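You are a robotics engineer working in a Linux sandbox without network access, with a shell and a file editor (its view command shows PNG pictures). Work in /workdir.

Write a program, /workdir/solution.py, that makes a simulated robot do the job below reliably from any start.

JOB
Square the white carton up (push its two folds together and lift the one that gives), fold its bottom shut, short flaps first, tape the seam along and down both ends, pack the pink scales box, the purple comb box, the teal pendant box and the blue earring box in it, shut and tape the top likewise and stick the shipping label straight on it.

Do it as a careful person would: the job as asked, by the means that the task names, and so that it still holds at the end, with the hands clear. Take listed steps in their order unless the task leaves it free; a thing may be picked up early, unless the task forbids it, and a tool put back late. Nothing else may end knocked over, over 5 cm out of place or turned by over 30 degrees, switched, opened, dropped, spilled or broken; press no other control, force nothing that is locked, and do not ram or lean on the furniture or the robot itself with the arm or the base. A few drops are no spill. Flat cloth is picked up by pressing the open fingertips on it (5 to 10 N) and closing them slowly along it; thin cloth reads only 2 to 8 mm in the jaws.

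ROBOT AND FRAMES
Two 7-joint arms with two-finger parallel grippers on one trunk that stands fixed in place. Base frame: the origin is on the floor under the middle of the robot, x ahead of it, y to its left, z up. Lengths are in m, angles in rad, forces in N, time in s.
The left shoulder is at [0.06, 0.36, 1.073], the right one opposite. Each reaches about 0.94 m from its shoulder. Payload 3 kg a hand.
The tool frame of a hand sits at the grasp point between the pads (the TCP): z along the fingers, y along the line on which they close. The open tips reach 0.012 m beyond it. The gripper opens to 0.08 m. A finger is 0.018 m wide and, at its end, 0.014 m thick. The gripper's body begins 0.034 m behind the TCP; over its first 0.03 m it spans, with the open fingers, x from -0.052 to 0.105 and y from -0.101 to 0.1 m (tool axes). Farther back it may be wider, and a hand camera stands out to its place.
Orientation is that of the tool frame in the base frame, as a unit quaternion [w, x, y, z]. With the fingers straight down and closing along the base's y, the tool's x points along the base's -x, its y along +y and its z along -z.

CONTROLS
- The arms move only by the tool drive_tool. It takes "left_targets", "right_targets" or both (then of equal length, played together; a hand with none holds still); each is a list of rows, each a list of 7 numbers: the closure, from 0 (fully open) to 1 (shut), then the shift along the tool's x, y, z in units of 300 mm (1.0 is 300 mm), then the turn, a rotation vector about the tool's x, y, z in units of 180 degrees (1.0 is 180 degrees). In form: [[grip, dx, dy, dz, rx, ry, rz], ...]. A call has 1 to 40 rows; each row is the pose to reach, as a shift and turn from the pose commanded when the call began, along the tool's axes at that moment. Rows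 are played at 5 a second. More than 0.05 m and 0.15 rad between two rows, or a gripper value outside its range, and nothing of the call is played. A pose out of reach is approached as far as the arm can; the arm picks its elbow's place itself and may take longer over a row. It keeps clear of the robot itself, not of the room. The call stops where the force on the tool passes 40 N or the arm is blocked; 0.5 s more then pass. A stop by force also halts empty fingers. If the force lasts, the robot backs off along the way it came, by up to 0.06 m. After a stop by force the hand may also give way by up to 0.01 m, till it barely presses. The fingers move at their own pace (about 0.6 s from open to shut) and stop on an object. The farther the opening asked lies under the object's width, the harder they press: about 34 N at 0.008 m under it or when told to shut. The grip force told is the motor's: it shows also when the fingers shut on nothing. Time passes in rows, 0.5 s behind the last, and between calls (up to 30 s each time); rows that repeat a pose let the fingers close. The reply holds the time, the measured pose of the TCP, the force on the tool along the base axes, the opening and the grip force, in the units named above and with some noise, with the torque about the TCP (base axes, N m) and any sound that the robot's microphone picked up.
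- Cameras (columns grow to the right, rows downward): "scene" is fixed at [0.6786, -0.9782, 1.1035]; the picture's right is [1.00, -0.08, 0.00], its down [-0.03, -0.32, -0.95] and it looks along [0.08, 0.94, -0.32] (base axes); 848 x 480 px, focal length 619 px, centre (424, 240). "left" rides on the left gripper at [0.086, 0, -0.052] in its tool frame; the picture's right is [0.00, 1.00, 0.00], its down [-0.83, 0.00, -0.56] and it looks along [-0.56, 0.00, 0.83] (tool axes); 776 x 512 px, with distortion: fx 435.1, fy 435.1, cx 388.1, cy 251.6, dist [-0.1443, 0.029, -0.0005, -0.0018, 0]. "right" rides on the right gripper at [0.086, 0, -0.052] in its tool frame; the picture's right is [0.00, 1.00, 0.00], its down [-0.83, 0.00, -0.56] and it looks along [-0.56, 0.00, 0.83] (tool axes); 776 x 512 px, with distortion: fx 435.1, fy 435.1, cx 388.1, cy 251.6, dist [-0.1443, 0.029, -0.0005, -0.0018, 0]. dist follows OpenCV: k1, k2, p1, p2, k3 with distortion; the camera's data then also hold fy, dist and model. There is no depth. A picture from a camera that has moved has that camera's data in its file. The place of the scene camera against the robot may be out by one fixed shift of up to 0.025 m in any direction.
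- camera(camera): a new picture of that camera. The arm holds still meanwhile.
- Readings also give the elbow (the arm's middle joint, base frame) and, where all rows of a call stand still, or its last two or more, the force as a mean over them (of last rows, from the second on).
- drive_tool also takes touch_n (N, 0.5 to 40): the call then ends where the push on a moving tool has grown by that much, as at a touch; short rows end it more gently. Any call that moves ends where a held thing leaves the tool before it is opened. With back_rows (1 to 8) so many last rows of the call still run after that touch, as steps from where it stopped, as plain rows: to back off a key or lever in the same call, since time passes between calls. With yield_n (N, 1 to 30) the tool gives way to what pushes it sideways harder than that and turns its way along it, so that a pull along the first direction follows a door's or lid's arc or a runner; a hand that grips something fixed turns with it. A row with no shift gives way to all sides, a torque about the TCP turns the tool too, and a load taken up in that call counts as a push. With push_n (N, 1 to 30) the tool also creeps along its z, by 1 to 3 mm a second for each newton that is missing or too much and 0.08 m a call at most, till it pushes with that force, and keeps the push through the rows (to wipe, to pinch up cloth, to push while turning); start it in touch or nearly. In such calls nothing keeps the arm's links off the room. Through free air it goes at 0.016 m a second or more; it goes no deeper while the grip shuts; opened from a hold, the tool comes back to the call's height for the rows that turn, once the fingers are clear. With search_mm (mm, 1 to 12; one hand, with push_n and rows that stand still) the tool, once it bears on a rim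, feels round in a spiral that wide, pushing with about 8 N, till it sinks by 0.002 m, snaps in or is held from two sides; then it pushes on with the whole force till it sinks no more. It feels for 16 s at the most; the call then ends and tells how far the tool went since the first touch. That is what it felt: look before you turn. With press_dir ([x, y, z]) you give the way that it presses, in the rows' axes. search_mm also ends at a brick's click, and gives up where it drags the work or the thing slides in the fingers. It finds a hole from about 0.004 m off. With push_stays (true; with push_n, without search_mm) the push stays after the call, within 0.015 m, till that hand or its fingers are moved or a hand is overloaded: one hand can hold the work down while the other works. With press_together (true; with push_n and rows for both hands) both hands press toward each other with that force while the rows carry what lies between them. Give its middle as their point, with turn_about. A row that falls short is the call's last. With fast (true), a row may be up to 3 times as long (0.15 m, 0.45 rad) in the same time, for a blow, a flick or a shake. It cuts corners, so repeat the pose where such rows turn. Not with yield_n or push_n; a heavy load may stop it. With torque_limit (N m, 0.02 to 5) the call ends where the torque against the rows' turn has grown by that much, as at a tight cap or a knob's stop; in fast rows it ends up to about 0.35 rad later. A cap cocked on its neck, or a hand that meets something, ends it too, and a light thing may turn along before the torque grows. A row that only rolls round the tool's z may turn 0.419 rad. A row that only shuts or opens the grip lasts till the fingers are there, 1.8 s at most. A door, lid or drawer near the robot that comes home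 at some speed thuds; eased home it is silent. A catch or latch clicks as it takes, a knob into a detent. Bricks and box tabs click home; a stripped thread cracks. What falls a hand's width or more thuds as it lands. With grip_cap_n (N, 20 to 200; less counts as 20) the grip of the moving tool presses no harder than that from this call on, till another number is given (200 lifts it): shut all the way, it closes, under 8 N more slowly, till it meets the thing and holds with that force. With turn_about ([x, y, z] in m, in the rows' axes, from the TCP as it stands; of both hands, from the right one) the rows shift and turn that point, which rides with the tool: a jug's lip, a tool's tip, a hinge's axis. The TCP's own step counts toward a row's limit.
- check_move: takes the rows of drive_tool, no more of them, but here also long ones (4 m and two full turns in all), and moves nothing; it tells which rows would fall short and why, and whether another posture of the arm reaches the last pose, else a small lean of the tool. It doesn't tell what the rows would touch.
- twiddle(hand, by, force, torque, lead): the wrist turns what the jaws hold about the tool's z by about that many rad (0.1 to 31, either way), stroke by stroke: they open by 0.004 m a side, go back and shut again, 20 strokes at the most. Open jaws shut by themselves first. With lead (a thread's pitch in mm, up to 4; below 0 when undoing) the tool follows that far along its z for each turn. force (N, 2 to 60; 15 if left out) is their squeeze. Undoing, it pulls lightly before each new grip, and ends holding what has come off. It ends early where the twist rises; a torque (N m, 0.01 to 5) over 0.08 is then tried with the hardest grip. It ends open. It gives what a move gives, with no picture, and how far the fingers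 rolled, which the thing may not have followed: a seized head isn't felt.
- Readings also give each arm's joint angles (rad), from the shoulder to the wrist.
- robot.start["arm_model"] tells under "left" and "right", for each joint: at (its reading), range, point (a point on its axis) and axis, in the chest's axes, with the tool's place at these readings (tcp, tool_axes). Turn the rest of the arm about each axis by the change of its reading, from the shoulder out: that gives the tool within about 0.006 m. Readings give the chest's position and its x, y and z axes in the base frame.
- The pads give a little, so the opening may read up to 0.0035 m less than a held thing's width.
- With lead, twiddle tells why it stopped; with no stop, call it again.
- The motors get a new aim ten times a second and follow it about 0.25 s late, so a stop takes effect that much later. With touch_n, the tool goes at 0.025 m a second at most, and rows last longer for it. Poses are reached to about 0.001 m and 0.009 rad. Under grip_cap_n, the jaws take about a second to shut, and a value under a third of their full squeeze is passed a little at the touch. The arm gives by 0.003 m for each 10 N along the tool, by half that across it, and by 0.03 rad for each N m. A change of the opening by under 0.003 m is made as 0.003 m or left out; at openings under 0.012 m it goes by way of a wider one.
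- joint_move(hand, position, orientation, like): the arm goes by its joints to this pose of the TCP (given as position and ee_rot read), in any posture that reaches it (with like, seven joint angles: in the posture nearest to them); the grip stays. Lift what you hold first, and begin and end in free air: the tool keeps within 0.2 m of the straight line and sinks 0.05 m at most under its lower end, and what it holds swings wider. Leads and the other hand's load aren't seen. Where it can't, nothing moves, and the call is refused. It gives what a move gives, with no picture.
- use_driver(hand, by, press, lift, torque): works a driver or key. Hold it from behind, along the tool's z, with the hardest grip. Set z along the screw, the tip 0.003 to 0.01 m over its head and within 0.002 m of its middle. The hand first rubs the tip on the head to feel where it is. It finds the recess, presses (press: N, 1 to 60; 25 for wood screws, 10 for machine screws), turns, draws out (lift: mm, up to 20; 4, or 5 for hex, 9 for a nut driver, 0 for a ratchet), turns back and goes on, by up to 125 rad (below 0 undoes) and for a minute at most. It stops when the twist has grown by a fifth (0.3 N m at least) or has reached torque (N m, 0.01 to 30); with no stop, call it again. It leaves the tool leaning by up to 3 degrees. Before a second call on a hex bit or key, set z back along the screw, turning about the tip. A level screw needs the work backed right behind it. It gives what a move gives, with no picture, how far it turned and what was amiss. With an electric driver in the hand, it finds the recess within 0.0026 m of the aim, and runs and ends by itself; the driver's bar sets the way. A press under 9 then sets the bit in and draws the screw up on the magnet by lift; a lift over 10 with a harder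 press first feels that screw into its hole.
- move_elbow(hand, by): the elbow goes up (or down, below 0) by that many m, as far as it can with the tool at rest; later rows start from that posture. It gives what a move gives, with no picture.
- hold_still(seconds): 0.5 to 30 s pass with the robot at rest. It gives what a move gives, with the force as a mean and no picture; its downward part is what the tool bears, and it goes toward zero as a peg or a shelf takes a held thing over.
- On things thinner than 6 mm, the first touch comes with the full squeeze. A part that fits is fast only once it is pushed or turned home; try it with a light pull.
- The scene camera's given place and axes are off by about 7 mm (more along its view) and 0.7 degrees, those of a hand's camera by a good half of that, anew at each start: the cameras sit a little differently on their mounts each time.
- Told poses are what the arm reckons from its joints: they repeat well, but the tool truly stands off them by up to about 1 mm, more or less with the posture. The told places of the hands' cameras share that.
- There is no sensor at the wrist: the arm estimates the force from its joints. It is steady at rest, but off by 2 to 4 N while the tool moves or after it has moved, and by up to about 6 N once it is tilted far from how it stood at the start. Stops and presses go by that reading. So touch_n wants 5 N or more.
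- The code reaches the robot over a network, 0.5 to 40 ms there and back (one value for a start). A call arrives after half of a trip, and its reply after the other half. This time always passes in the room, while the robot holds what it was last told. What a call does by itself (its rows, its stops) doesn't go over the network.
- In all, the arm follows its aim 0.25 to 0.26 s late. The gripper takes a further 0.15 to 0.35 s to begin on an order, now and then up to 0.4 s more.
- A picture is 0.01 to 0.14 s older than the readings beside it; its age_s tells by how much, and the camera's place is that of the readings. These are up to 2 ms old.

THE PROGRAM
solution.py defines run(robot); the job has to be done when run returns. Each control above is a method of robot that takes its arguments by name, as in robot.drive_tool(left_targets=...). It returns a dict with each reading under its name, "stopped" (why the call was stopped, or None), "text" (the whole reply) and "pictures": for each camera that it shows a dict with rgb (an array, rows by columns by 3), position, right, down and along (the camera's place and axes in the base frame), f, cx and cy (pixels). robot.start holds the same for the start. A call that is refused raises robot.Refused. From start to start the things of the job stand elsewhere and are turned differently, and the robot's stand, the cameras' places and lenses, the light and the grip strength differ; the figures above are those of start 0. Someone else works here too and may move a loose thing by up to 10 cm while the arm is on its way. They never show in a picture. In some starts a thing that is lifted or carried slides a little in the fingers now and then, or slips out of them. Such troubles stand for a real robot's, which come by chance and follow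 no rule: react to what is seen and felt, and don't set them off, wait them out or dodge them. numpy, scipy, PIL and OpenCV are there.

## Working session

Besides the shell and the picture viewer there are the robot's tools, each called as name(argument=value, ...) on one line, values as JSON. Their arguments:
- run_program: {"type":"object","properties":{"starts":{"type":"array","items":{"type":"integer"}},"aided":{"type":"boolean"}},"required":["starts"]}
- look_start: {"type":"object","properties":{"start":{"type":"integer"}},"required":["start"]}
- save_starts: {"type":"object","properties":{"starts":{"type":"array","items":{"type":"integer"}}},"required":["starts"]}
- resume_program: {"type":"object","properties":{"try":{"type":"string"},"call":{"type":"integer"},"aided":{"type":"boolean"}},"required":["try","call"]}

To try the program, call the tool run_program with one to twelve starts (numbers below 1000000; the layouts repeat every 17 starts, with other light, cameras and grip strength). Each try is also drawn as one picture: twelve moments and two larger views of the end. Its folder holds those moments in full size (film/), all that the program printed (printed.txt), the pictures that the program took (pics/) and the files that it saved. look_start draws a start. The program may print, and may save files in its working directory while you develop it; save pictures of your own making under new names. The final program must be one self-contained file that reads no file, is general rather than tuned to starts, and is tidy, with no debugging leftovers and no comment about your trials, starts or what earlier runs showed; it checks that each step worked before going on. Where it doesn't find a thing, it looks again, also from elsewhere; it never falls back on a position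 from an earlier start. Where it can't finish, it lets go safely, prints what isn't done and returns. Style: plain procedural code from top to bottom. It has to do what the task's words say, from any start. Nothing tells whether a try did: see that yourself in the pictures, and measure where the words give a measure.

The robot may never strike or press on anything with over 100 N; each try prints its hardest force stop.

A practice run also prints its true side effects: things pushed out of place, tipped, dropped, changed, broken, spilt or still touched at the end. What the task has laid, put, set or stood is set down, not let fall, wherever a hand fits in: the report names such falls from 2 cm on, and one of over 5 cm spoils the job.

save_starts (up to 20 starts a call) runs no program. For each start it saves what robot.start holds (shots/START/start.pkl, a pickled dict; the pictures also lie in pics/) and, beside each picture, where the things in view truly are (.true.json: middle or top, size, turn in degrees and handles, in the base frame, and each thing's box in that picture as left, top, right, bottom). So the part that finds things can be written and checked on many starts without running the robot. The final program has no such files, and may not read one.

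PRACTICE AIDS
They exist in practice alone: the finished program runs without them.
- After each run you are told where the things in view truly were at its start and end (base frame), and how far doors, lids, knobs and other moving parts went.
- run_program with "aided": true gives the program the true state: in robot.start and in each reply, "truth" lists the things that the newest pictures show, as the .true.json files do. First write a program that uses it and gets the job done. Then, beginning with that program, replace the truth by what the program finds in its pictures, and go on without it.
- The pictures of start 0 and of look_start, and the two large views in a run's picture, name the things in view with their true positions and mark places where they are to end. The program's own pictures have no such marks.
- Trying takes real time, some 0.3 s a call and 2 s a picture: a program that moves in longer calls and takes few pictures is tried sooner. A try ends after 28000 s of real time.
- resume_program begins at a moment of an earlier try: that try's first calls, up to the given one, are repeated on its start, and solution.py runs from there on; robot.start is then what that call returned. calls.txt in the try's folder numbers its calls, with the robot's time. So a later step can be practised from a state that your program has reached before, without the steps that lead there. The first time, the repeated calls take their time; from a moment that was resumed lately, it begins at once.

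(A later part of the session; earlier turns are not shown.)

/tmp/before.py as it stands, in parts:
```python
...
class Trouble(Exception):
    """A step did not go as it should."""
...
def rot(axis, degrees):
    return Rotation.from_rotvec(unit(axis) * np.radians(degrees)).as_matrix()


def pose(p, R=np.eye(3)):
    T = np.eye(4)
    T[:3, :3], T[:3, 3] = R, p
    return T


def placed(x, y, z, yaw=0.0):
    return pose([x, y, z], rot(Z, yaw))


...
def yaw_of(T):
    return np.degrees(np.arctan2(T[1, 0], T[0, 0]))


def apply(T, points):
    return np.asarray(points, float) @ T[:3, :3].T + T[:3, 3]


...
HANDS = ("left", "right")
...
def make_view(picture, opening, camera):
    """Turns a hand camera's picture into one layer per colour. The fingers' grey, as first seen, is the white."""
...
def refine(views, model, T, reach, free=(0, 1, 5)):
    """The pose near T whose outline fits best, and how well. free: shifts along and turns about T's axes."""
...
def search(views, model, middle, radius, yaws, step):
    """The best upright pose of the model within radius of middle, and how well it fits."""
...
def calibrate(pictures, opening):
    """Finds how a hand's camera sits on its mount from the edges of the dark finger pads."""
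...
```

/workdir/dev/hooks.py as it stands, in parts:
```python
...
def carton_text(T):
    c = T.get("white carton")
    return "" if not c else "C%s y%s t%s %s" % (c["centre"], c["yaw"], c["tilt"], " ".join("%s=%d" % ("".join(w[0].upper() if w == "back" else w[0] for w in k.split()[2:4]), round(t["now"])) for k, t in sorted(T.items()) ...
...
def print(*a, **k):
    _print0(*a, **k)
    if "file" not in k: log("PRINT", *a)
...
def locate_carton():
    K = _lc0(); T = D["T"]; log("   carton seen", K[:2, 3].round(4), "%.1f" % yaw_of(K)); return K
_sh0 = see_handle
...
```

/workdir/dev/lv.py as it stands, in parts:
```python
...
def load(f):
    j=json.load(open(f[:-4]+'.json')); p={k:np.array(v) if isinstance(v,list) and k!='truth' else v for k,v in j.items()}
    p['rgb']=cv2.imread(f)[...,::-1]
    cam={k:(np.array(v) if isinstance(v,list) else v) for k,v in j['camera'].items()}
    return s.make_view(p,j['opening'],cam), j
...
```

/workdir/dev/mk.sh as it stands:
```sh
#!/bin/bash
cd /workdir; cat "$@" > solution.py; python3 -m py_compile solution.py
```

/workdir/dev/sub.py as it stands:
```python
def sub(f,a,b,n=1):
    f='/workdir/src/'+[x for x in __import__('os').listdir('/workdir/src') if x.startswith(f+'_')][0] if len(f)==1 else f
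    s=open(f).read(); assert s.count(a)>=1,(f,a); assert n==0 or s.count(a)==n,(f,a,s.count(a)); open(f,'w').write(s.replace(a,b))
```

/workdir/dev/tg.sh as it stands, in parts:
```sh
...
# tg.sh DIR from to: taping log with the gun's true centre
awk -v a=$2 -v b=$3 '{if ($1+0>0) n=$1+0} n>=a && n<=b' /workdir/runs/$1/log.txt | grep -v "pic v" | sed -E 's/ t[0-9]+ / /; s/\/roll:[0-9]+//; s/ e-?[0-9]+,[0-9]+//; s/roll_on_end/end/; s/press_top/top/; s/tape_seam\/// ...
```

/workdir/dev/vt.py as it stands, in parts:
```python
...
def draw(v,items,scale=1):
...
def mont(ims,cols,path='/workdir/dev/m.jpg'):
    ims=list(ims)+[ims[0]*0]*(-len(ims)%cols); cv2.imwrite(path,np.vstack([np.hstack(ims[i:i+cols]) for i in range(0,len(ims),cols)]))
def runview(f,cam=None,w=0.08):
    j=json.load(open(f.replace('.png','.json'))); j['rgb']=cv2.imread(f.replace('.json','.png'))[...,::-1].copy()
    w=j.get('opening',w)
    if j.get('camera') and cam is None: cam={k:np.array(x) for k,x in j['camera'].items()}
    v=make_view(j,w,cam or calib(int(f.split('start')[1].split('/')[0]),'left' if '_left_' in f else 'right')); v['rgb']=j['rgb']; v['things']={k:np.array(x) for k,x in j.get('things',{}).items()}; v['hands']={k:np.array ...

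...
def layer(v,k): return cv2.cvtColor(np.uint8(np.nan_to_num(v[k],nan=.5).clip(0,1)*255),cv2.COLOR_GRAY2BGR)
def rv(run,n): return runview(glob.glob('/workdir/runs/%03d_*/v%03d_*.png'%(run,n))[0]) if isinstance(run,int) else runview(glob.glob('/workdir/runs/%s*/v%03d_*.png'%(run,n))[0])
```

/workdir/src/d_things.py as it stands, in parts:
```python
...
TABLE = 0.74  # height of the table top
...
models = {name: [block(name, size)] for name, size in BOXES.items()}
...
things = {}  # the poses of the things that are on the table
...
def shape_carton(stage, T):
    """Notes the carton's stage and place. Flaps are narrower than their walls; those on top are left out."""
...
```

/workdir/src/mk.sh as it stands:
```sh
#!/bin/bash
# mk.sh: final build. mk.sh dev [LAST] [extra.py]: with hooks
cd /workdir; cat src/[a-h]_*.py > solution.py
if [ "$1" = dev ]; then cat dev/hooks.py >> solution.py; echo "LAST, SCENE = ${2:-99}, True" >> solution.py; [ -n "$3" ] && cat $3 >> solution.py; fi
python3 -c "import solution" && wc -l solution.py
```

```bash
cd /workdir && cat > dev/u1.py <<'E'
from vt import *
d='runs/094_start59/pics/'
print(sorted(os.listdir(d))[:20])
def pic(f):
    j=json.load(open(d+f+'.json')); j['rgb']=cv2.imread(d+f+'.png')[...,::-1].copy(); return j
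fs=sorted(f[:-4] for f in os.listdir(d) if f.endswith('.png'))
cams={h:calibrate([pic(f) for f in fs if f.endswith(h)][:3],0.08) for h in HANDS}
ims=[]
for pair,radius in ((('066_left','067_right'),.12),(('069_left','070_right'),.25)):
    shape_carton('lying',placed(0.645,-0.265,0,-5))
    views=[]
    for f in pair:
        p=pic(f); v=make_view(p,0.05,cams[f[4:]]); v['rgb']=p['rgb']; views.append(v)
    rough,fit=search(views,models['carton'],things['carton'][:3,3],radius,np.arange(-45,45,9),0.012)
    print('rough',rough[:3,3],yaw_of(rough),fit)
    for v in views:
        T,fit=refine([v],models['carton'],rough,0.01); print(T[:3,3],yaw_of(T),fit); ims+=[draw(v,[(models['carton'],T)]),layer(v,'white')]
mont([cv2.resize(i,None,fx=.5,fy=.5,interpolation=cv2.INTER_AREA) for i in ims],4)
E
cd dev && python3 u1.py
```

```text
['000_left.json', '000_left.png', '000_right.json', '000_right.png', '000_scene.json', '000_scene.png', '002_left.json', '002_left.png', '003_right.json', '003_right.png', '005_left.json', '005_left.png', '006_right.json', '006_right.png', '019_left.json', '019_left.png', '020_right.json', '020_right.png', '028_left.json', '028_left.png']
rough [ 0.6624 -0.2367  0.8635] -4.889125104364861 0.2788321272078905
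[ 0.6554 -0.2466  0.8635] -4.8014423775987165 0.32981951686371536
[ 0.6621 -0.2366  0.8635] -4.834580936815833 0.44230292246535124
rough [ 0.6562 -0.2457  0.8635] -4.82534862790399 0.26706240134270287
[ 0.6533 -0.2454  0.8635] -4.927236233061908 0.37406038486220705
[ 0.6694 -0.2381  0.8635] -4.746489587674466 0.4859124564778922
```

View /workdir/dev/m.jpg

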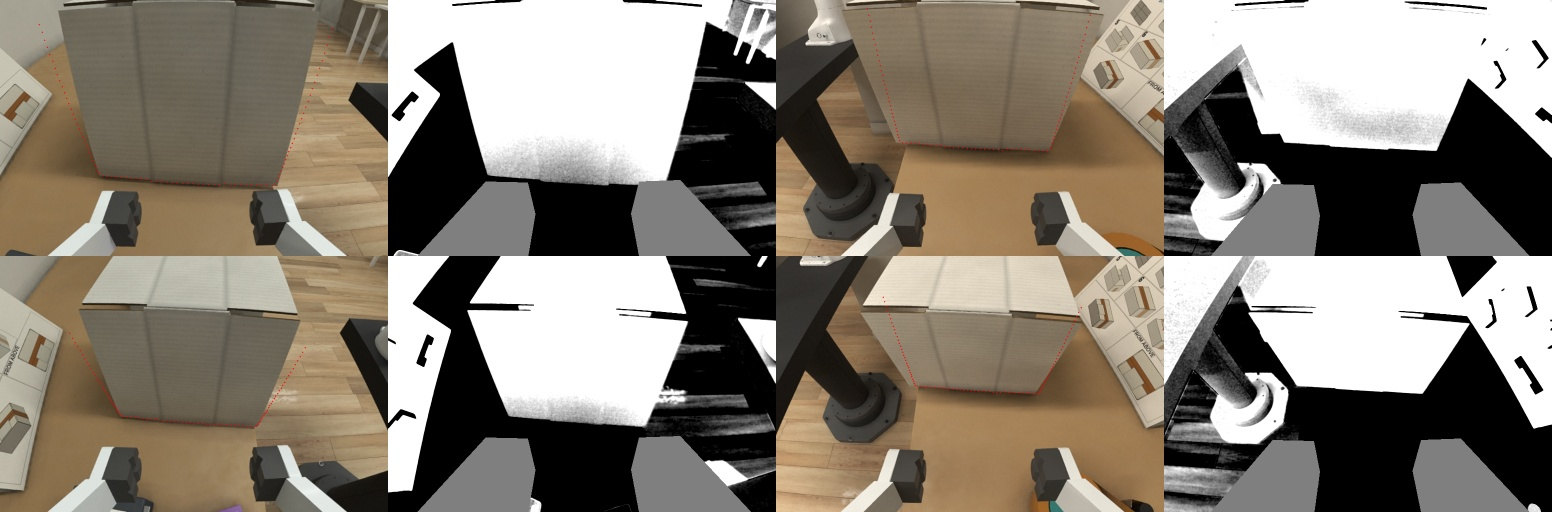

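```bash
cd /workdir && cat > dev/u2.py <<'E'
import re,glob,sys
for d in sorted(glob.glob('runs/08[2-9]_*')+glob.glob('runs/09*')):
    try: L=open(d+'/log.txt').read().split('\n')
    except: continue
    lw=None; out=[]; fits=[]
    for l in L:
        m=re.search(r'C\[[^;]* lw=(\d+)',l)
        if m: lw=m[1]
        if l.startswith('   fit'): fits.append(l.split()[1])
        if 'carton seen' in l and len(out)<2: out.append('%s(%s)'%(lw,'/'.join(fits[-2:])))
    if out: print(d[5:],*out,'end',lw,end=' | ')
E
python3 dev/u2.py; echo; awk '/STEP 1/,/STEP 2/' runs/093_start50/log.txt | grep -v "pic\|see " | tail -52 | cut -c1-150 | sed -E 's/ e-?[0-9]+,[0-9]+//g; s/ T-?[0-9.]+//g; s/ w[0-9.]+//g'
```

```text
082_start1 92(0.76/0.64) 90(0.69/0.77) end 92 | 082_start10 92(0.78/0.64) 89(0.70/0.72) end 92 | 082_start12 92(0.78/0.58) 89(0.68/0.62) end 92 | 082_start13 90(0.82/0.65) 91(0.75/0.81) end 92 | 082_start3 90(0.72/0.68) 90(0.85/0.66) end 91 | 082_start4 91(0.86/0.66) 90(0.81/0.81) end 92 | 082_start7 91(0.65/0.65) 89(0.77/0.82) end 92 | 082_start8 91(0.73/0.64) 89(0.47/0.77) end 92 | 083_start0 91(0.78/0.64) 89(0.59/0.80) end 92 | 083_start11 86(0.42/0.73) 89(0.55/0.80) end 92 | 083_start14 91(0.79/0.64) 90(0.76/0.76) end 92 | 083_start15 87(0.52/0.72) 88(0.72/0.67) end 92 | 083_start16 92(0.65/0.62) 90(0.74/0.80) end 92 | 083_start3 91(0.78/0.64) 89(0.86/0.66) end 92 | 083_start5 85(0.40/0.61) 90(0.82/0.62) end 92 | 083_start8 92(0.70/0.63) 90(0.45/0.86) end 92 | 084_start0 91(0.77/0.64) 90(0.81/0.57) end 91 | 084_start15 93(0.83/0.63) 90(0.94/0.74) end 92 | 084_start2 92(0.86/0.60) 89(0.90/0.77) end 92 | 084_start20 91(0.69/0.58) 90(0.91/0.76) end 91 | 084_start25 89(0.64/0.62) 90(0.70/0.81) end 92 | 084_start6 84(0.48/0.69) 89(0.85/0.53) end 92 | 084_start8 91(0.87/0.64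) 90(0.63/0.75) end 92 | 084_start9 90(0.86/0.68) 90(0.68/0.68) end 92 | 085_start15 93(0.79/0.62) 90(0.94/0.71) end 92 | 085_start20 93(0.85/0.57) 90(0.91/0.73) end 92 | 085_start37 94(0.69/0.55) 90(0.88/0.54) end 90 | 085_start38 91(0.80/0.60) 90(0.88/0.81) end 92 | 085_start39 87(0.62/0.88) 89(0.89/0.63) end 92 | 085_start40 92(0.82/0.64) 90(0.86/0.62) end 92 | 085_start41 88(0.66/0.85) 90(0.91/0.64) end 91 | 085_start42 92(0.81/0.61) 90(0.77/0.67) end 92 | 086_start37 94(0.62/0.55) 90(0.88/0.65) end 92 | 086_start42 90(0.71/0.67) 89(0.77/0.68) end 91 | 086_start43 91(0.87/0.64) 90(0.90/0.70) end 92 | 086_start44 77(0.42/0.60) end 80 | 086_start45 93(0.77/0.64) 90(0.89/0.55) end 91 | 086_start46 92(0.83/0.62) 90(0.89/0.75) end 91 | 086_start47 89(0.62/0.64) 89(0.88/0.76) end 92 | 086_start48 89(0.63/0.65) 90(0.89/0.78) end 92 | 087_start43 95(0.55/0.46) 90(0.89/0.69) end 90 | 087_start44 91(0.78/0.65) 90(0.54/0.78) end 92 | 087_start45 99(0.45/0.45) 90(0.87/0.59) end 91 | 087_start47 92(0.89/0.65) 90(0.88/0.77) end 92 | 087_start49 92(0.86/0.58) 90(0.94/0.78) end 92 | 087_start50 101(0.49/0.45) 90(0.83/0.62) end 92 | 087_start51 92(0.83/0.63) 90(0.76/0.51) end 92 | 087_start52 101(0.48/0.48) 89(0.90/0.64) end 91 | 090_start37 98(0.49/0.47) 90(0.87/0.61) end 92 | 090_start44 97(0.44/0.48) 90(0.66/0.79) end 92 | 090_start47 90(0.69/0.65) 89(0.87/0.76) end 92 | 090_start52 91(0.74/0.60) 89(0.90/0.71) end 92 | 090_start8 99(0.41/0.47) 90(0.64/0.72) end 92 | 092_start37 91(0.86/0.61) 90(0.88/0.57) end 91 | 092_start45 100(0.41/0.45) 90(0.89/0.51) end 91 | 092_start47 92(0.89/0.63) 89(0.85/0.76) end 92 | 093_start3 92(0.89/0.61) 89(0.92/0.64) end 91 | 093_start47 93(0.85/0.59) 89(0.88/0.76) end 91 | 093_start50 87(0.59/0.84) 90(0.83/0.63) end 92 | 
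30 t62 square_up/press_folds:829 l[644, 53, 753] F[1, 4, 2] r[647, -375, 756] F[-1, -3, 0]
     = C[.641 -.077 .742] y-89.0 t0 lw=2
31 t63 square_up/press_folds:829 l[644, 53, 753] F[2, 8, 3] r[647, -375, 756] F[-1, -7, 1]
32 t69 open_tube/follow:786 l[645, 54, 753] F[-1, 7, 7] r[646, -348, 845] F[-1, -4, 0]
     = C[.641 -.077 .743] y-89.0 t0 lw=34
33 t77 open_tube/follow:786 l[643, 106, 890] F[0, 2, -2] r[644, -171, 902] F[0, -1, -1]
     = C[.639 -.01 .826] y-90.0 t31 lw=104
34 t82 open_tube/follow:786 l[644, 73, 933] F[0, 4, 2] r[644, -129, 903] F[-1, -2, 0]
     = C[.64 -.01 .84] y-89.0 t56 lw=135
35 t83 square_up/open_tube:801 l[644, 72, 933] F[0, 6, 2] r[644, -128, 904] F[-1, -3, 0]
     = C[.64 -.01 .84] y-89.0 t55 lw=135
36 t84 square_up/open_tube:801 l[644, 73, 933] F[0, 8, 2] r[645, -128, 903] F[0, -6, 0]
     = C[.641 -.01 .84] y-89.0 t55 lw=135
37 t86 square_up/open_tube:801 l[644, 72, 933] F[-1, 10, 2] r[645, -128, 903] F[0, -7, 0]
     = C[.641 -.011 .84] y-89.0 t55 lw=135
38 t87 square_up/open_tube:801 l[645, 72, 933] F[-1, 12, 2] r[645, -128, 904] F[0, -10, -1]
     = C[.641 -.011 .84] y-90.0 t55 lw=135
39 t91 square_up/open_tube:804 l[645, 72, 932] F[-1, 12, 1] r[645, -128, 904] F[0, -10, -1]
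     = C[.641 -.011 .839] y-90.0 t55 lw=135
40 t97 open_tube/follow:786 l[644, 26, 954] F[1, 2, -3] r[645, -238, 804] F[-2, -1, 1]
     = C[.641 -.03 .854] y-89.0 t69 lw=93
41 t99 square_up/open_tube:806 r[645, -269, 804] F[-1, -1, 0]
     = C[.642 -.047 .859] y-89.0 t75 lw=75
42 t100 square_up/open_tube:807 r[645, -284, 966] F[-1, -1, 1]
43 t103 square_up/open_tube:808 l[645, -52, 966] F[1, 2, -2]
     = C[.642 -.072 .863] y-89.0 t87 lw=87
44 t106 square_up/open_tube:809 r[645, -254, 966] F[-2, -4, 2]
     = C[.642 -.071 .863] y-90.0 t87 lw=87
45 t108 square_up/open_tube:810 l[645, -23, 966] F[1, 0, -2] r[645, -283, 966] F[0, -2, 2]
46 t110 locate_carton/travel:198 l[645, 127, 929] F[0, 0, -2] r[644, -432, 931] F[-1, -2, 1]
47 t110 travel/settle:177 r[646, -433, 930] F[-1, -2, 1]
   fit 0.59 [ 0.6498 -0.1705] 0.7
   fit 0.84 [ 0.6418 -0.1638] 0.8
   carton seen [ 0.6458 -0.1671] 0.7
50 t113 carry_carton/grip:169 l[645, 127, 929] F[0, 0, -2] r[646, -433, 930] F[-1, -2, 1]
51 t116 square_up/carry_carton:857 l[644, -6, 913] F[1, 1, -2] r[649, -330, 912] F[-1, -1, 0]
52 t119 square_up/carry_carton:858 l[644, -60, 914] F[0, 1, -1] r[648, -275, 913] F[-2, -3, 1]
     = C[.642 -.076 .863] y-90.0 t89 lw=89
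53 t121 square_up/carry_carton:860 l[645, -66, 916] F[0, 5, -3] r[648, -268, 916] F[0, -6, 0]
     = C[.643 -.081 .864] y-92.0 t90 lw=90
54 t122 square_up/carry_carton:860 l[645, -67, 916] F[0, 6, -2] r[648, -268, 915] F[0, -7, 0]
     = C[.643 -.081 .864] y-91.0 t90 lw=90
55 t123 square_up/carry_carton:860 l[646, -66, 916] F[0, 8, -2] r[648, -268, 915] F[-1, -9, 0]
     = C[.643 -.081 .864] y-92.0 t90 lw=90
56 t129 square_up/carry_carton:865 l[696, -38, 889] F[0, 6, -1] r[696, -239, 888] F[-1, -9, 1]
     = C[.644 -.052 .89] y-180.0 t90 lw=90
57 t130 square_up/carry_carton:866 l[696, -38, 878] F[1, 7, -2] r[696, -240, 877] F[0, -9, 1]
     = C[.644 -.052 .879] y-180.0 t90 lw=90
58 t132 square_up/carry_carton:867 l[696, -17, 878] F[0, 1, -2] r[695, -260, 877] F[-1, -2, 1]
     = C[.648 -.052 .876] y-180.0 t90 lw=90
59 t133 square_up/carry_carton:868 l[695, 23, 926] F[1, 1, -3] r[695, -300, 926] F[0, -2, 1]
#### STEP 2 fold the bottom shut at call 59 t133 real 144
```

View /workdir/runs/094_start61/film.png

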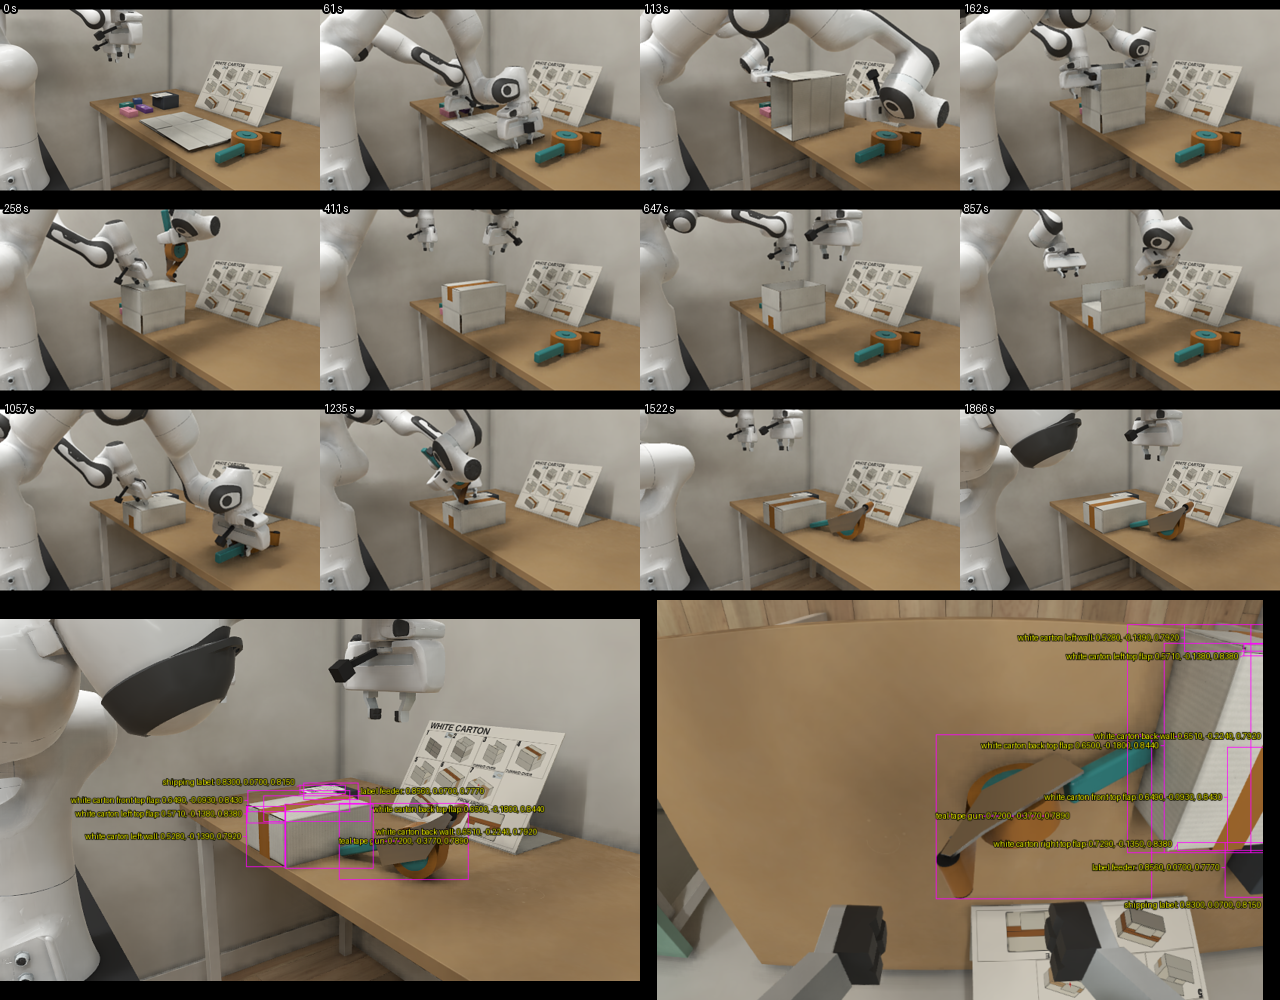

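```bash
cd /workdir && for d in runs/08[2-9]_* runs/09[0-3]_*; do [ -f $d/log.txt ] || continue; n=$(grep -c "tape_seam/bring_gun" $d/log.txt); grep -h "left the tool" $d/log.txt | grep -v TROUBLE | awk -v d=${d#runs/} '{print d, $1, $2, $3, $4,$5,$6}' ; done | cut -c1-120
```

```text
082_start10 145 t311 return_gun/withdraw_gun:1026 r[722, -426, 947]
082_start10 323 t677 stow_box/travel:198 l[729, 135, 980]
082_start3 310 t658 return_gun/withdraw_gun:1025 r[412, -322, 1051]
082_start7 229 t493 stow_box/travel:198 l[647, 105, 922]
082_start8 157 t335 return_gun/put_gun_back:983 r[725, -524, 799]
082_start8 210 t445 tape_seam/bring_gun:1016 r[717, -430, 839]
082_start8 579 t1215 return_gun/withdraw_gun:1025 r[826, -330, 1110]
083_start14 268 t578 stow_box/travel:198 l[820, 218, 909]
083_start16 148 t322 return_gun/withdraw_gun:1031 r[720, -426, 898]
083_start5 96 t217 tape_seam/bring_gun:1018 r[721, -425, 916]
083_start8 98 t217 tape_seam/bring_gun:1018 r[718, -429, 855]
084_start20 381 t795 tape_seam/bring_gun:1028 r[717, -430, 834]
084_start9 249 t537 stow_box/travel:198 l[654, 39, 980]
084_start9 420 t888 return_gun/withdraw_gun:1041 r[715, -433, 822]
085_start38 155 t336 return_gun/put_gun_back:997 r[763, -503, 800]
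086_start45 332 t693 stow_box/travel:198 l[694, 83, 981]
086_start47 206 t446 tape_seam/bring_gun:1032 r[719, -428, 862]
086_start47 263 t567 tape_seam/bring_gun:1032 r[811, -176, 982]
087_start44 359 t765 stow_box/travel:198 l[699, 58, 980]
087_start45 278 t593 stow_box/travel:198 l[699, -12, 980]
087_start45 316 t670 stow_box/travel:198 l[616, 88, 980]
087_start51 180 t394 tape_seam/bring_gun:1035 r[718, -429, 850]
087_start51 288 t614 return_gun/withdraw_gun:1050 r[722, -427, 940]
087_start51 568 t1210 tape_seam/bring_gun:1035 r[716, -433, 823]
087_start51 623 t1330 tape_seam/bring_gun:1035 r[723, -428, 953]
090_start37 311 t653 stow_box/travel:198 l[756, 155, 980]
090_start44 108 t241 tape_seam/bring_gun:1035 r[718, -428, 871]
090_start8 107 t237 lay_tape/roll:1062 r[842, -150, 1064]
093_start3 371 t782 stow_box/travel:198 l[658, 136, 920]
093_start3 566 t1181 return_gun/put_gun_back:1000 r[799, -472, 798]
093_start47 772 t1603 tape_seam/bring_gun:1035 r[724, -433, 960]
```

```bash
cd /workdir
cat > dev/u3.py <<'E'
import re,glob
for d in sorted(glob.glob('runs/08[2-9]_*')+glob.glob('runs/09*')):
    try: L=open(d+'/log.txt').read().split('\n')
    except: continue
    for i,l in enumerate(L):
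        if 'left the tool' in l and ' r[' in l and 'TROUBLE' not in l:
            g=[re.search(r'gun\[[^;]*',x)[0] for x in L[i+1:i+25] if re.search(r'gun\[',x)]
            print(d[5:],l.split()[0],l.split()[2].split('/')[1][:9],re.search(r'r\[[^]]*\]',l)[0],re.search(r' w\S+',l)[0],' > '.join(g[:1]+g[1:4][-1:]))
E
python3 dev/u3.py
```

```text
082_start10 145 withdraw_ r[722, -426, 947]  w0.0 gun[.633 -.377 .769] y-55.0 t0
082_start3 310 withdraw_ r[412, -322, 1051]  w0.0 
082_start8 157 put_gun_b r[725, -524, 799]  w0.0 gun[.777 -.535 .769] y-44.0 t0 > gun[.778 -.534 .769] y-44.0 t0
082_start8 210 bring_gun r[717, -430, 839]  w0.0 gun[.736 -.478 .769] y-83.0 t0
082_start8 579 withdraw_ r[826, -330, 1110]  w0.0 gun[.951 -.379 .789] y114.0 t90
083_start16 148 withdraw_ r[720, -426, 898]  w0.0 gun[.668 -.421 .769] y-77.0 t0
083_start5 96 bring_gun r[721, -425, 916]  w0.0 gun[.708 -.435 .769] y-79.0 t0
083_start8 98 bring_gun r[718, -429, 855]  w0.0 gun[.708 -.463 .769] y-70.0 t0
084_start20 381 bring_gun r[717, -430, 834]  w0.0 gun[.732 -.483 .769] y-77.0 t0
084_start9 420 withdraw_ r[715, -433, 822]  w0.0 gun[.716 -.459 .769] y-70.0 t0
085_start38 155 put_gun_b r[763, -503, 800]  w0.0 gun[.808 -.502 .769] y-10.0 t0
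086_start47 206 bring_gun r[719, -428, 862]  w0.0 gun[.714 -.456 .769] y-82.0 t0 > gun[.714 -.456 .769] y-81.0 t0
086_start47 263 bring_gun r[811, -176, 982]  w0.0 gun[.833 -.164 .769] y-92.0 t0
087_start51 180 bring_gun r[718, -429, 850]  w0.0 gun[.726 -.467 .769] y-80.0 t0
087_start51 288 withdraw_ r[722, -427, 940]  w0.0 gun[.674 -.411 .769] y-48.0 t0
087_start51 568 bring_gun r[716, -433, 823]  w0.0 gun[.74 -.478 .769] y-80.0 t0
087_start51 623 bring_gun r[723, -428, 953]  w0.0 gun[.63 -.393 .769] y-36.0 t0
090_start44 108 bring_gun r[718, -428, 871]  w0.0 gun[.704 -.457 .769] y-66.0 t0
090_start8 107 roll:1062 r[842, -150, 1064]  w0.0 gun[.992 -.172 .817] y129.0 t90
093_start3 566 put_gun_b r[799, -472, 798]  w0.0 gun[.848 -.475 .769] y-27.0 t0 > gun[.848 -.476 .769] y-27.0 t0
093_start47 772 bring_gun r[724, -433, 960]  w0.0 gun[.722 -.382 .789] y-142.0 t90
```

```bash
cd /workdir && sed -n '1379,1420p' runs/093_start47/log.txt | cut -c1-150; python3 - <<'E'
import pickle
r=pickle.load(open('/workdir/shots/0/start.pkl','rb'))
for h in ('left','right'):
    m=r['arm_model'][h]
    print(h,[j['range'] for j in (m['joints'] if 'joints' in m else m.values()) if isinstance(j,dict)])
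E
grep -n camera runs/094_start61/calls.txt | awk '$2>1230 && $2<1400' | tr '\n' ' '
```

```text
772 t1603 tape_seam/bring_gun:1035 r[724, -433, 960] F[-1, 0, -4] T0.26 w0.0 e-49,122 stopped in row 5 (right hand): the held thing left the tool; the
     = C[.647 -.051 .792] y0.0 t90 Bb=90 Bt=84 ft=85 lt=91 lw=91 rb=90 rt=94; gun[.722 -.382 .789] y-142.0 t90
PRINT Laying the gun down, because a held thing slipped out of the fingers.
773 t1604 return_gun/grip:169 r[724, -433, 960] F[-1, 0, -4] T0.26 w0.0 e-49,122
774 t1605 return_gun/grip:169 r[724, -434, 960] F[-2, 0, -4] T0.21 w50.5 e-49,122
775 t1606 tape_seam/return_gun:1149 r[725, -482, 972] F[-1, -1, -4] T0.27 w50.5 e-51,120
     = C[.647 -.051 .792] y0.0 t90 Bb=90 Bt=84 ft=84 lt=91 lw=91 rb=90 rt=94
776 t1610 park/travel:198 l[582, 220, 1082] F[0, 0, -1] T0.06 w64.0 e39,139
     = C[.647 -.051 .792] y0.0 t90 Bb=90 Bt=54 ft=54 lt=91 lw=91 rb=90 rt=94
777 t1611 travel/settle:177 l[580, 220, 1080] F[-1, 0, -1] T-0.14 w64.0 e39,139
778 t1617 park/travel:198 r[581, -480, 1080] F[0, 0, -1] T0.26 w50.5 e-37,139
     = C[.647 -.051 .792] y0.0 t90 Bt=54 ft=54 lt=91 rt=94
779 t1619 locate/travel:198 r[641, -438, 1080] F[0, -1, -1] T0.04 w50.5 e-38,138
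     = C[.647 -.051 .792] y0.0 t90 Bb=90 Bt=54 ft=54 lt=91 lw=91 rt=94
   pic v119_right_locate
   see gun False 0.30 [ 0.7406 -0.4378] 0.0 err [ 19 -56 -20] -38 0.6s
781 t1621 locate/travel:198 r[560, -438, 1100] F[0, 0, -2] T0.04 w50.5 e-36,140
   pic v120_right_locate
   see gun False 0.33 [ 0.7406 -0.4378] 0.0 err [ 19 -56 -20] -38 0.7s
783 t1624 locate/travel:198 r[561, -258, 1100] F[-1, -1, -2] T-0.06 w50.5 e-34,140
     = C[.647 -.051 .792] y0.0 t90 Bb=90 Bt=54 ft=54 lt=91 lw=91 rb=90 rt=94
   pic v121_right_locate
   see gun True 0.46 [ 0.7542 -0.4114] -122.8 err [ 32 -29 -20] 19 0.7s
785 t1626 take_gun/grip:169 r[560, -258, 1100] F[-1, -1, -2] T-0.06 w50.5 e-34,140
786 t1629 locate/travel:198 r[734, -412, 981] F[0, -1, -1] T0.09 w50.5 e-40,132
   pic v122_right_locate
   see gun False 0.29 [ 0.7542 -0.4114] -122.8 err [ 32 -29 -20] 19 0.8s
788 t1632 locate/travel:198 r[560, -411, 1100] F[0, 0, -1] T0.10 w50.5 e-35,140
     = C[.647 -.051 .792] y0.0 t90 Bb=90 Bt=54 ft=54 lt=91 lw=91 rt=94
   pic v123_right_locate
   see gun False 0.42 [ 0.7542 -0.4114] -122.8 err [ 32 -29 -20] 19 0.7s
790 t1635 locate/travel:198 r[560, -231, 1101] F[-1, 0, -1] T-0.09 w50.5 e-34,140
     = C[.647 -.051 .792] y0.0 t90 Bb=90 Bt=54 ft=54 lt=91 lw=91 rb=90 rt=94
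   pic v124_right_locate
   see gun True 0.47 [ 0.7547 -0.4129] -122.1 err [ 33 -31 -20] 20 0.8s
792 t1641 hover/travel:198 r[744, -398, 889] F[-1, 0, 0] T0.05 w50.5 e-34,127
   pic v125_right_hover
   see gun False 0.10 [ 0.7547 -0.4129] -122.1 err [ 33 -31 -20] 20 0.6s
794 t1642 take_gun/hover:605 r[744, -398, 900] F[-1, 0, -1] T0.19 w50.5 e-34,128
795 t1647 locate/travel:198 r[740, -413, 900] F[0, 1, -2] T0.03 w50.5 e-40,129
   pic v126_right_locate
   see gun False 0.24 [ 0.7547 -0.4129] -122.1 err [ 33 -31 -20] 20 0.7s
left []
right []
597:597 1262.8 s camera 599:599 1267.0 s camera 608:608 1286.1 s camera 611:611 1289.6 s camera 613:613 1292.7 s camera 615:615 1296.5 s camera 618:618 1300.8 s camera 620:620 1304.2 s camera 622:622 1308.0 s camera 625:625 1312.6 s camera 628:628 1316.8 s camera 631:631 1321.5 s camera 634:634 1325.9 s camera 637:637 1330.1 s camera 639:639 1334.0 s camera 642:642 1338.5 s camera 644:644 1341.8 s camera 647:647 1346.6 s camera 650:650 1351.0 s camera 653:653 1355.3 s camera 660:660 1365.2 s camera 663:663 1369.1 s camera 665:665 1372.0 s camera 667:667 1375.0 s camera 669:669 1378.9 s camera 671:671 1384.5 s camera 674:674 1390.8 s camera 676:676 1393.9 s camera 678:678 1399.3 s camera 
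```

```bash
cd /workdir && python3 - <<'E'
import pickle
r=pickle.load(open('/workdir/shots/0/start.pkl','rb'))
print(str(r['arm_model']['right'])[:900])
E
cat > dev/u4.py <<'E'
from vt import *
ON_ROLL = pose([0, 0, 0.0207], rot(Y, -19.8) @ rot(X, -90))
edge=[(c, apply(ON_ROLL,p), a@ON_ROLL[:3,:3].T, b@ON_ROLL[:3,:3].T) for c,p,a,b in models['gun']]
ims=[]
def test(views,mid,show=True):
    out=[]
    for m in (models['gun'],edge):
        T,fit=search(views,m,np.array([*mid,TABLE+.029]),0.2,np.arange(-180,180,9),0.008); out.append((T,fit))
        print('  %.2f %s %.0f'%(fit,T[:2,3],yaw_of(T)),end='')
    print()
    if show:
        for v in views: ims.append(draw(v,[(edge,out[1][0])]))
V=[rv('093_start47',n) for n in (119,120,121,122)]
for v in V: test([v],(0.74,-0.43))
test(V[:3],(0.74,-0.43),False)
d='runs/094_start61/pics/'
def pic(f):
    j=json.load(open(d+f+'.json')); j['rgb']=cv2.imread(d+f+'.png')[...,::-1].copy(); return j
fs=sorted(f[:-4] for f in os.listdir(d) if f.endswith('right.png'))
cam=calibrate([pic(f) for f in fs[:3]],0.08)
for f in fs:
    p=pic(f)
    if p['position'][2]>1.0 and len(ims)<8 and int(f.split('_')[0])>680:
        v=make_view(p,0.05,cam); v['rgb']=p['rgb']; print(f,np.round(p['position'],2),end=''); test([v],(0.74,-0.43))
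mont([cv2.resize(i,None,fx=.5,fy=.5,interpolation=cv2.INTER_AREA) for i in ims],4)
E
cd dev && python3 u4.py
```

```text
{'at': [0.13509, -0.21502, 0.11938, 2.39058, 0.03089, 0.96377, 0.23387], 'range': [[-2.86234, 2.86234], [-1.72788, 1.72788], [-2.86234, 2.86234], [0.10472, 3.03687], [-2.86234, 2.86234], [-0.57596, 3.12414], [-3.64774, 2.07694]], 'point': [[0.06, -0.36, 0.0], [0.06, -0.36, 0.0], [-0.0068, -0.3691, 0.3087], [0.0712, -0.3486, 0.3262], [0.4233, -0.262, 0.1752], [0.4233, -0.262, 0.1752], [0.509, -0.2416, 0.0683]], 'axis': [[0.0, 0.0, 1.0], [-0.1346, 0.9909, 0.0], [-0.2114, -0.0287, 0.977], [-0.2489, 0.9682, -0.0254], [0.7995, 0.1906, -0.5697], [-0.2319, 0.9727, -0.0001], [0.0009, 0.0001, -1.0]], 'slides': [False, False, False, False, False, False, False], 'tcp': [0.5091, -0.2416, -0.0317], 'tool_axes': [[-1.0, -0.0002, -0.0009], [-0.0002, 1.0, 0.0001], [0.0009, 0.0001, -1.0]]}
  0.30 [ 0.751  -0.3968] -133  0.64 [ 0.7126 -0.3855] -141
  0.32 [ 0.7297 -0.4267] -130  0.56 [ 0.711 -0.386] -141
  0.46 [ 0.7543 -0.4116] -123  0.64 [ 0.7123 -0.3844] -141
  0.29 [ 0.7457 -0.3993] -137  0.66 [ 0.7157 -0.3858] -141
  0.28 [ 0.7407 -0.412 ] -130  0.61 [ 0.7125 -0.3853] -141
1000_right [ 0.47 -0.41  1.15]  0.68 [ 0.7637 -0.3609] -57  0.64 [ 0.7209 -0.3796] -72
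687_right [ 0.47 -0.36  1.15]  0.59 [ 0.7627 -0.362 ] -58  0.62 [ 0.7187 -0.3779] -73
696_right [ 0.47 -0.36  1.15]  0.57 [ 0.6374 -0.2239] 122  0.61 [ 0.7229 -0.3822] -73
703_right [ 0.47 -0.36  1.15]  0.28 [ 0.6584 -0.2555] 121  0.61 [ 0.7226 -0.3821] -73
```

View /workdir/dev/m.jpg

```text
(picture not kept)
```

```bash
cd /workdir && src/mk.sh && ls runs | tail -3 && cp solution.py dev/fallback_094.py && grep -n "def locate_carton" -A17 src/d_things.py
```

```text
1311 solution.py
094_start59
094_start60
094_start61
78:def locate_carton():
79-    """Both hands stand off at the erect carton's sides and look at it."""
80-    for height, lean, radius in ((0.93, 85, 0.12), (1.05, 68, 0.25)):
81-        x, y = things["carton"][:2, 3]
82-        spots = {hand: pose([x, min(y + side * 0.28, 0.17), height], axes(side * 90, lean))
83-                 for hand, side in SIDE.items()}
84-        tuck_elbow(spots["left"])
85-        travel(0, **spots)
86-        views = [look(hand) for hand in HANDS]
87-        rough, _ = search(views, models["carton"], things["carton"][:3, 3], radius, np.arange(-45, 45, 9), 0.012)
88-        (left, left_fit), (right, right_fit) = (refine([view], models["carton"], rough, 0.01) for view in views)
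89-        if min(left_fit, right_fit) > 0.4 and close(left, right, 0.035, 8):
90-            things["carton"] = between(left, right, 0.5)
91-            return things["carton"]
92-    raise Trouble("the carton does not have the shape it should")
93-
94-
95-def survey():
```

```bash
cd /workdir && PYTHONPATH=dev python3 - <<'E'
from sub import sub
sub('d','''def locate_carton():
    """Both hands stand off at the erect carton's sides and look at it."""
''','''def locate_carton(slopes=(0,)):
    """Both hands stand off at the erect carton's sides and look at it. slopes: how its long walls may lean."""
    colour, points, *normals = models["carton"][0]
    shapes = [[(colour, points + slope * (points[:, 2:] - points[:, 2].min()) * Y, *normals)] for slope in slopes]
''')
sub('d','''        rough, _ = search(views, models["carton"], things["carton"][:3, 3], radius, np.arange(-45, 45, 9), 0.012)
        (left, left_fit), (right, right_fit) = (refine([view], models["carton"], rough, 0.01) for view in views)
''','''        fits = [search(views, shape, things["carton"][:3, 3], radius, np.arange(-45, 45, 9), 0.012) for shape in shapes]
        best = np.argmax([fit for _, fit in fits])
        (left, left_fit), (right, right_fit) = (refine([view], shapes[best], fits[best][0], 0.01) for view in views)
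''')
sub('f','''        raise Trouble("neither fold gives")
    locate_carton()
''','''        raise Trouble("neither fold gives")
    locate_carton(np.linspace(-0.24, 0.24, 7))  # lying on a short wall, it sags to either side
''')
E
sed -i 's/^def locate_carton():$/def locate_carton(*a):/; s/K = _lc0();/K = _lc0(*a);/' dev/hooks.py
cat > dev/u5.py <<'E'
from vt import *
import vt
def check(views,T0,tag):
    shape_carton('lying',T0); it=iter(views)
    vt.look=lambda h: next(it); vt.tuck_elbow=lambda g:None; vt.travel=lambda *a,**k:None
    r0=vt.refine; F=[]
    def rf(v,*a):
        r=r0(v,*a)
        if len(v)==1: F.append('%.2f'%r[1])
        return r
    vt.refine=rf; t=time.process_time()
    try: K=vt.locate_carton(np.linspace(-.24,.24,7)); print(tag,F,K[:2,3],'%.1f'%yaw_of(K),'%.0fs'%(time.process_time()-t))
    except Exception as e: print(tag,F,'FAIL',repr(e))
    vt.refine=r0
for run in ('086_start44','083_start5','084_start6','083_start11','087_start50','090_start8','092_start45','093_start3'):
    fs=sorted(glob.glob('runs/%s/v*_locate_carton.png'%run))[:2]
    V=[runview(f) for f in fs]; c=V[0]['truth'].get('white carton'); check(V,V[0]['things']['carton'],run+' '+str(c and (c['centre'],c['yaw'])))
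d='runs/094_start59/pics/'
def pic(f):
    j=json.load(open(d+f+'.json')); j['rgb']=cv2.imread(d+f+'.png')[...,::-1].copy(); return j
fs=sorted(f[:-4] for f in os.listdir(d) if f.endswith('.png'))
cams={h:calibrate([pic(f) for f in fs if f.endswith(h)][:3],0.08) for h in HANDS}
check([make_view(pic(f),0.05,cams[f[4:]]) for f in ('066_left','067_right')],placed(0.645,-0.265,0,-5),'59')
E
cd dev && python3 u5.py
```

```text
086_start44 ([0.645, -0.118, 0.86], -90.0) ['0.77', '0.62'] [ 0.6469 -0.2299] -0.2 5s
083_start5 ([0.645, -0.066, 0.863], -89.0) ['0.60', '0.72'] [ 0.6491 -0.1654] 0.7 5s
084_start6 ([0.645, -0.081, 0.863], -90.0) ['0.63', '0.63'] [ 0.6465 -0.1783] 0.3 5s
083_start11 ([0.647, -0.153, 0.863], -90.0) ['0.42', '0.72'] [ 0.6452 -0.2415] 2.4 5s
087_start50 ([0.642, -0.044, 0.862], 89.0) ['0.84', '0.59'] [ 0.6422 -0.1099] -0.8 5s
090_start8 ([0.661, -0.18, 0.862], 85.0) ['0.61', '0.67'] [ 0.655  -0.2459] -5.1 5s
092_start45 ([0.642, -0.161, 0.862], 91.0) ['0.68', '0.68'] [ 0.6432 -0.2268] 1.1 6s
093_start3 ([0.64, -0.049, 0.863], 90.0) ['0.89', '0.61'] [ 0.6368 -0.1322] -0.2 6s
59 ['0.73', '0.57'] [ 0.657  -0.2399] -3.1 6s
```

```bash
cd /workdir && cat > dev/u6.py <<'E'
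import re,glob
for d in sorted(glob.glob('runs/08[4-9]_*')+glob.glob('runs/09*')):
    try: L=open(d+'/log.txt').read().split('\n')
    except: continue
    step=None; pics=[]
    for l in L:
        if l.startswith('#### STEP'): step=l.split()[2]
        if 'pic v' in l: pics.append(l.split()[1][:4])
        if l.startswith('   fit') and float(l.split()[1])<0.5 and step!='1': print(d[5:],'step',step,pics[-2:],l.strip()[:8],end=' | ')
E
python3 dev/u6.py; cat > dev/u7.py <<'E'
from vt import *
ims=[]
for run,n,stage in (('083_start11',0,'lying'),('083_start8',2,'standing')):
    f=sorted(glob.glob('runs/%s/v*_locate_carton.png'%run))[n]; v=runview(f); shape_carton(stage,v['things']['carton'])
    T,fit=search([v],models['carton'],things['carton'][:3,3],.1,np.arange(-45,45,9),.012); print(fit,T[:2,3],yaw_of(T))
    ims+=[draw(v,[(models['carton'],T)]),layer(v,'white')]
mont([cv2.resize(i,None,fx=.5,fy=.5,interpolation=cv2.INTER_AREA) for i in ims],4)
E
cd dev; echo; python3 u7.py
```

```text
0.4194024023867517 [ 0.6457 -0.2398] 4.869830621813507
0.6438026170037782 [ 0.642  -0.1422] -3.1168555343401816
```

View /workdir/dev/m.jpg

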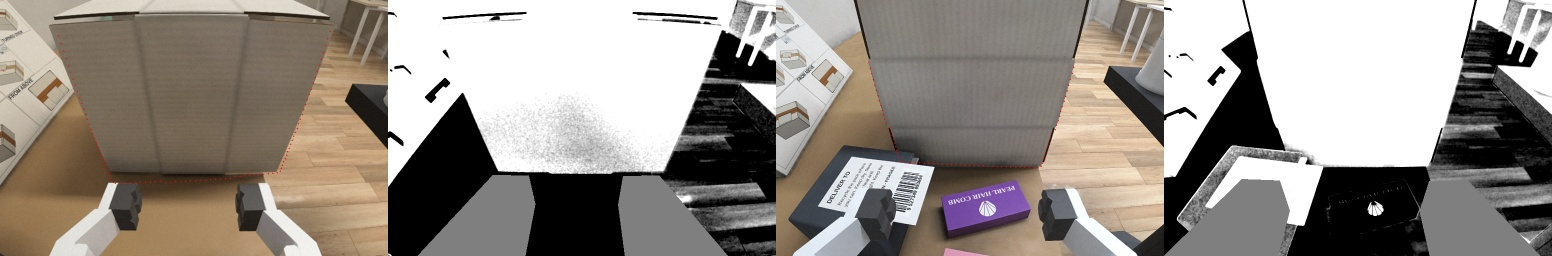

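```bash
cd /workdir && PYTHONPATH=dev python3 - <<'E'
from sub import sub
sub('d','''        fits = [search(views, shape, things["carton"][:3, 3], radius, np.arange(-45, 45, 9), 0.012) for shape in shapes]
        best = np.argmax([fit for _, fit in fits])
        (left, left_fit), (right, right_fit) = (refine([view], shapes[best], fits[best][0], 0.01) for view in views)
''','''        rough, _ = search(views, models["carton"], things["carton"][:3, 3], radius, np.arange(-45, 45, 9), 0.012)
        (left, left_fit), (right, right_fit) = (best([refine([view], shape, rough, 0.01) for shape in shapes])
                                                for view in views)
''')
sub('c','''def search(''','''def best(fits):
    return max(fits, key=lambda fit: fit[1])


def search(''')
sub('c','''    return max(fits, key=lambda fit: fit[1])


def calibrate''','''    return best(fits)


def calibrate''')
E
grep -n "best" src/*.py | cut -c1-150
```

```text
src/c_vis.py:102:    """The pose near T whose outline fits best, and how well. free: shifts along and turns about T's axes."""
src/c_vis.py:111:    best = np.zeros(len(free))
src/c_vis.py:113:        simplex = best + reach * np.vstack([np.zeros(len(free)), np.eye(len(free))])
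src/c_vis.py:114:        best = minimize(lambda v: -sum(contrast(views, model, moved(v)[None], reach * s)[0] for s in (0.5, 1)), best,
src/c_vis.py:117:    return moved(best), contrast(views, model, moved(best)[None], max(2 * fine, 0.002))[0]
src/c_vis.py:120:def best(fits):
src/c_vis.py:125:    """The best upright pose of the model within radius of middle, and how well it fits."""
src/c_vis.py:142:    return best(fits)
src/d_things.py:42:    best = search(views, models[name], last[:3, 3], radius, yaw_of(last) + np.arange(-spread, spread, 9), step)
src/d_things.py:44:    found, fit = unmoved if unmoved[1] > max(0.45, best[1] - 0.1) else best
src/d_things.py:90:        (left, left_fit), (right, right_fit) = (best([refine([view], shape, rough, 0.01) for shape in shapes])
src/e_boxes.py:25:    best = None
src/e_boxes.py:32:                best, room = T, free
src/e_boxes.py:33:    return best
```

```bash
cd /workdir && sed -i 's/^def best(fits)/def best_of(fits)/; s/return best(fits)/return best_of(fits)/' src/c_vis.py && PYTHONPATH=dev python3 - <<'E'
from sub import sub
sub('d','''(best([refine([view], shape, rough, 0.01) for shape in shapes])''','''(best_of(refine([view], shape, rough, 0.01) for shape in shapes)''')
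E
sed -i "s/print(tag,F,K/print(tag,[max(F[:7]),max(F[7:14])],K/" dev/u5.py; cd dev; python3 u5.py
```

```text
086_start44 ([0.645, -0.118, 0.86], -90.0) ['0.77', '0.72'] [ 0.6452 -0.2298] -0.2 2s
083_start5 ([0.645, -0.066, 0.863], -89.0) ['0.63', '0.72'] [ 0.6479 -0.1655] 0.8 2s
084_start6 ([0.645, -0.081, 0.863], -90.0) ['0.69', '0.63'] [ 0.6457 -0.1823] 0.3 2s
083_start11 ([0.647, -0.153, 0.863], -90.0) ['0.79', '0.72'] [ 0.646  -0.2477] -0.0 2s
087_start50 ([0.642, -0.044, 0.862], 89.0) ['0.84', '0.63'] [ 0.6406 -0.1097] -0.8 2s
090_start8 ([0.661, -0.18, 0.862], 85.0) ['0.72', '0.67'] [ 0.6547 -0.2463] -3.6 2s
092_start45 ([0.642, -0.161, 0.862], 91.0) ['0.69', '0.68'] [ 0.6431 -0.2268] 1.0 2s
093_start3 ([0.64, -0.049, 0.863], 90.0) ['0.89', '0.83'] [ 0.6385 -0.132 ] -0.2 2s
59 ['0.68', '0.59'] [ 0.6548 -0.2397] -4.1 2s
```

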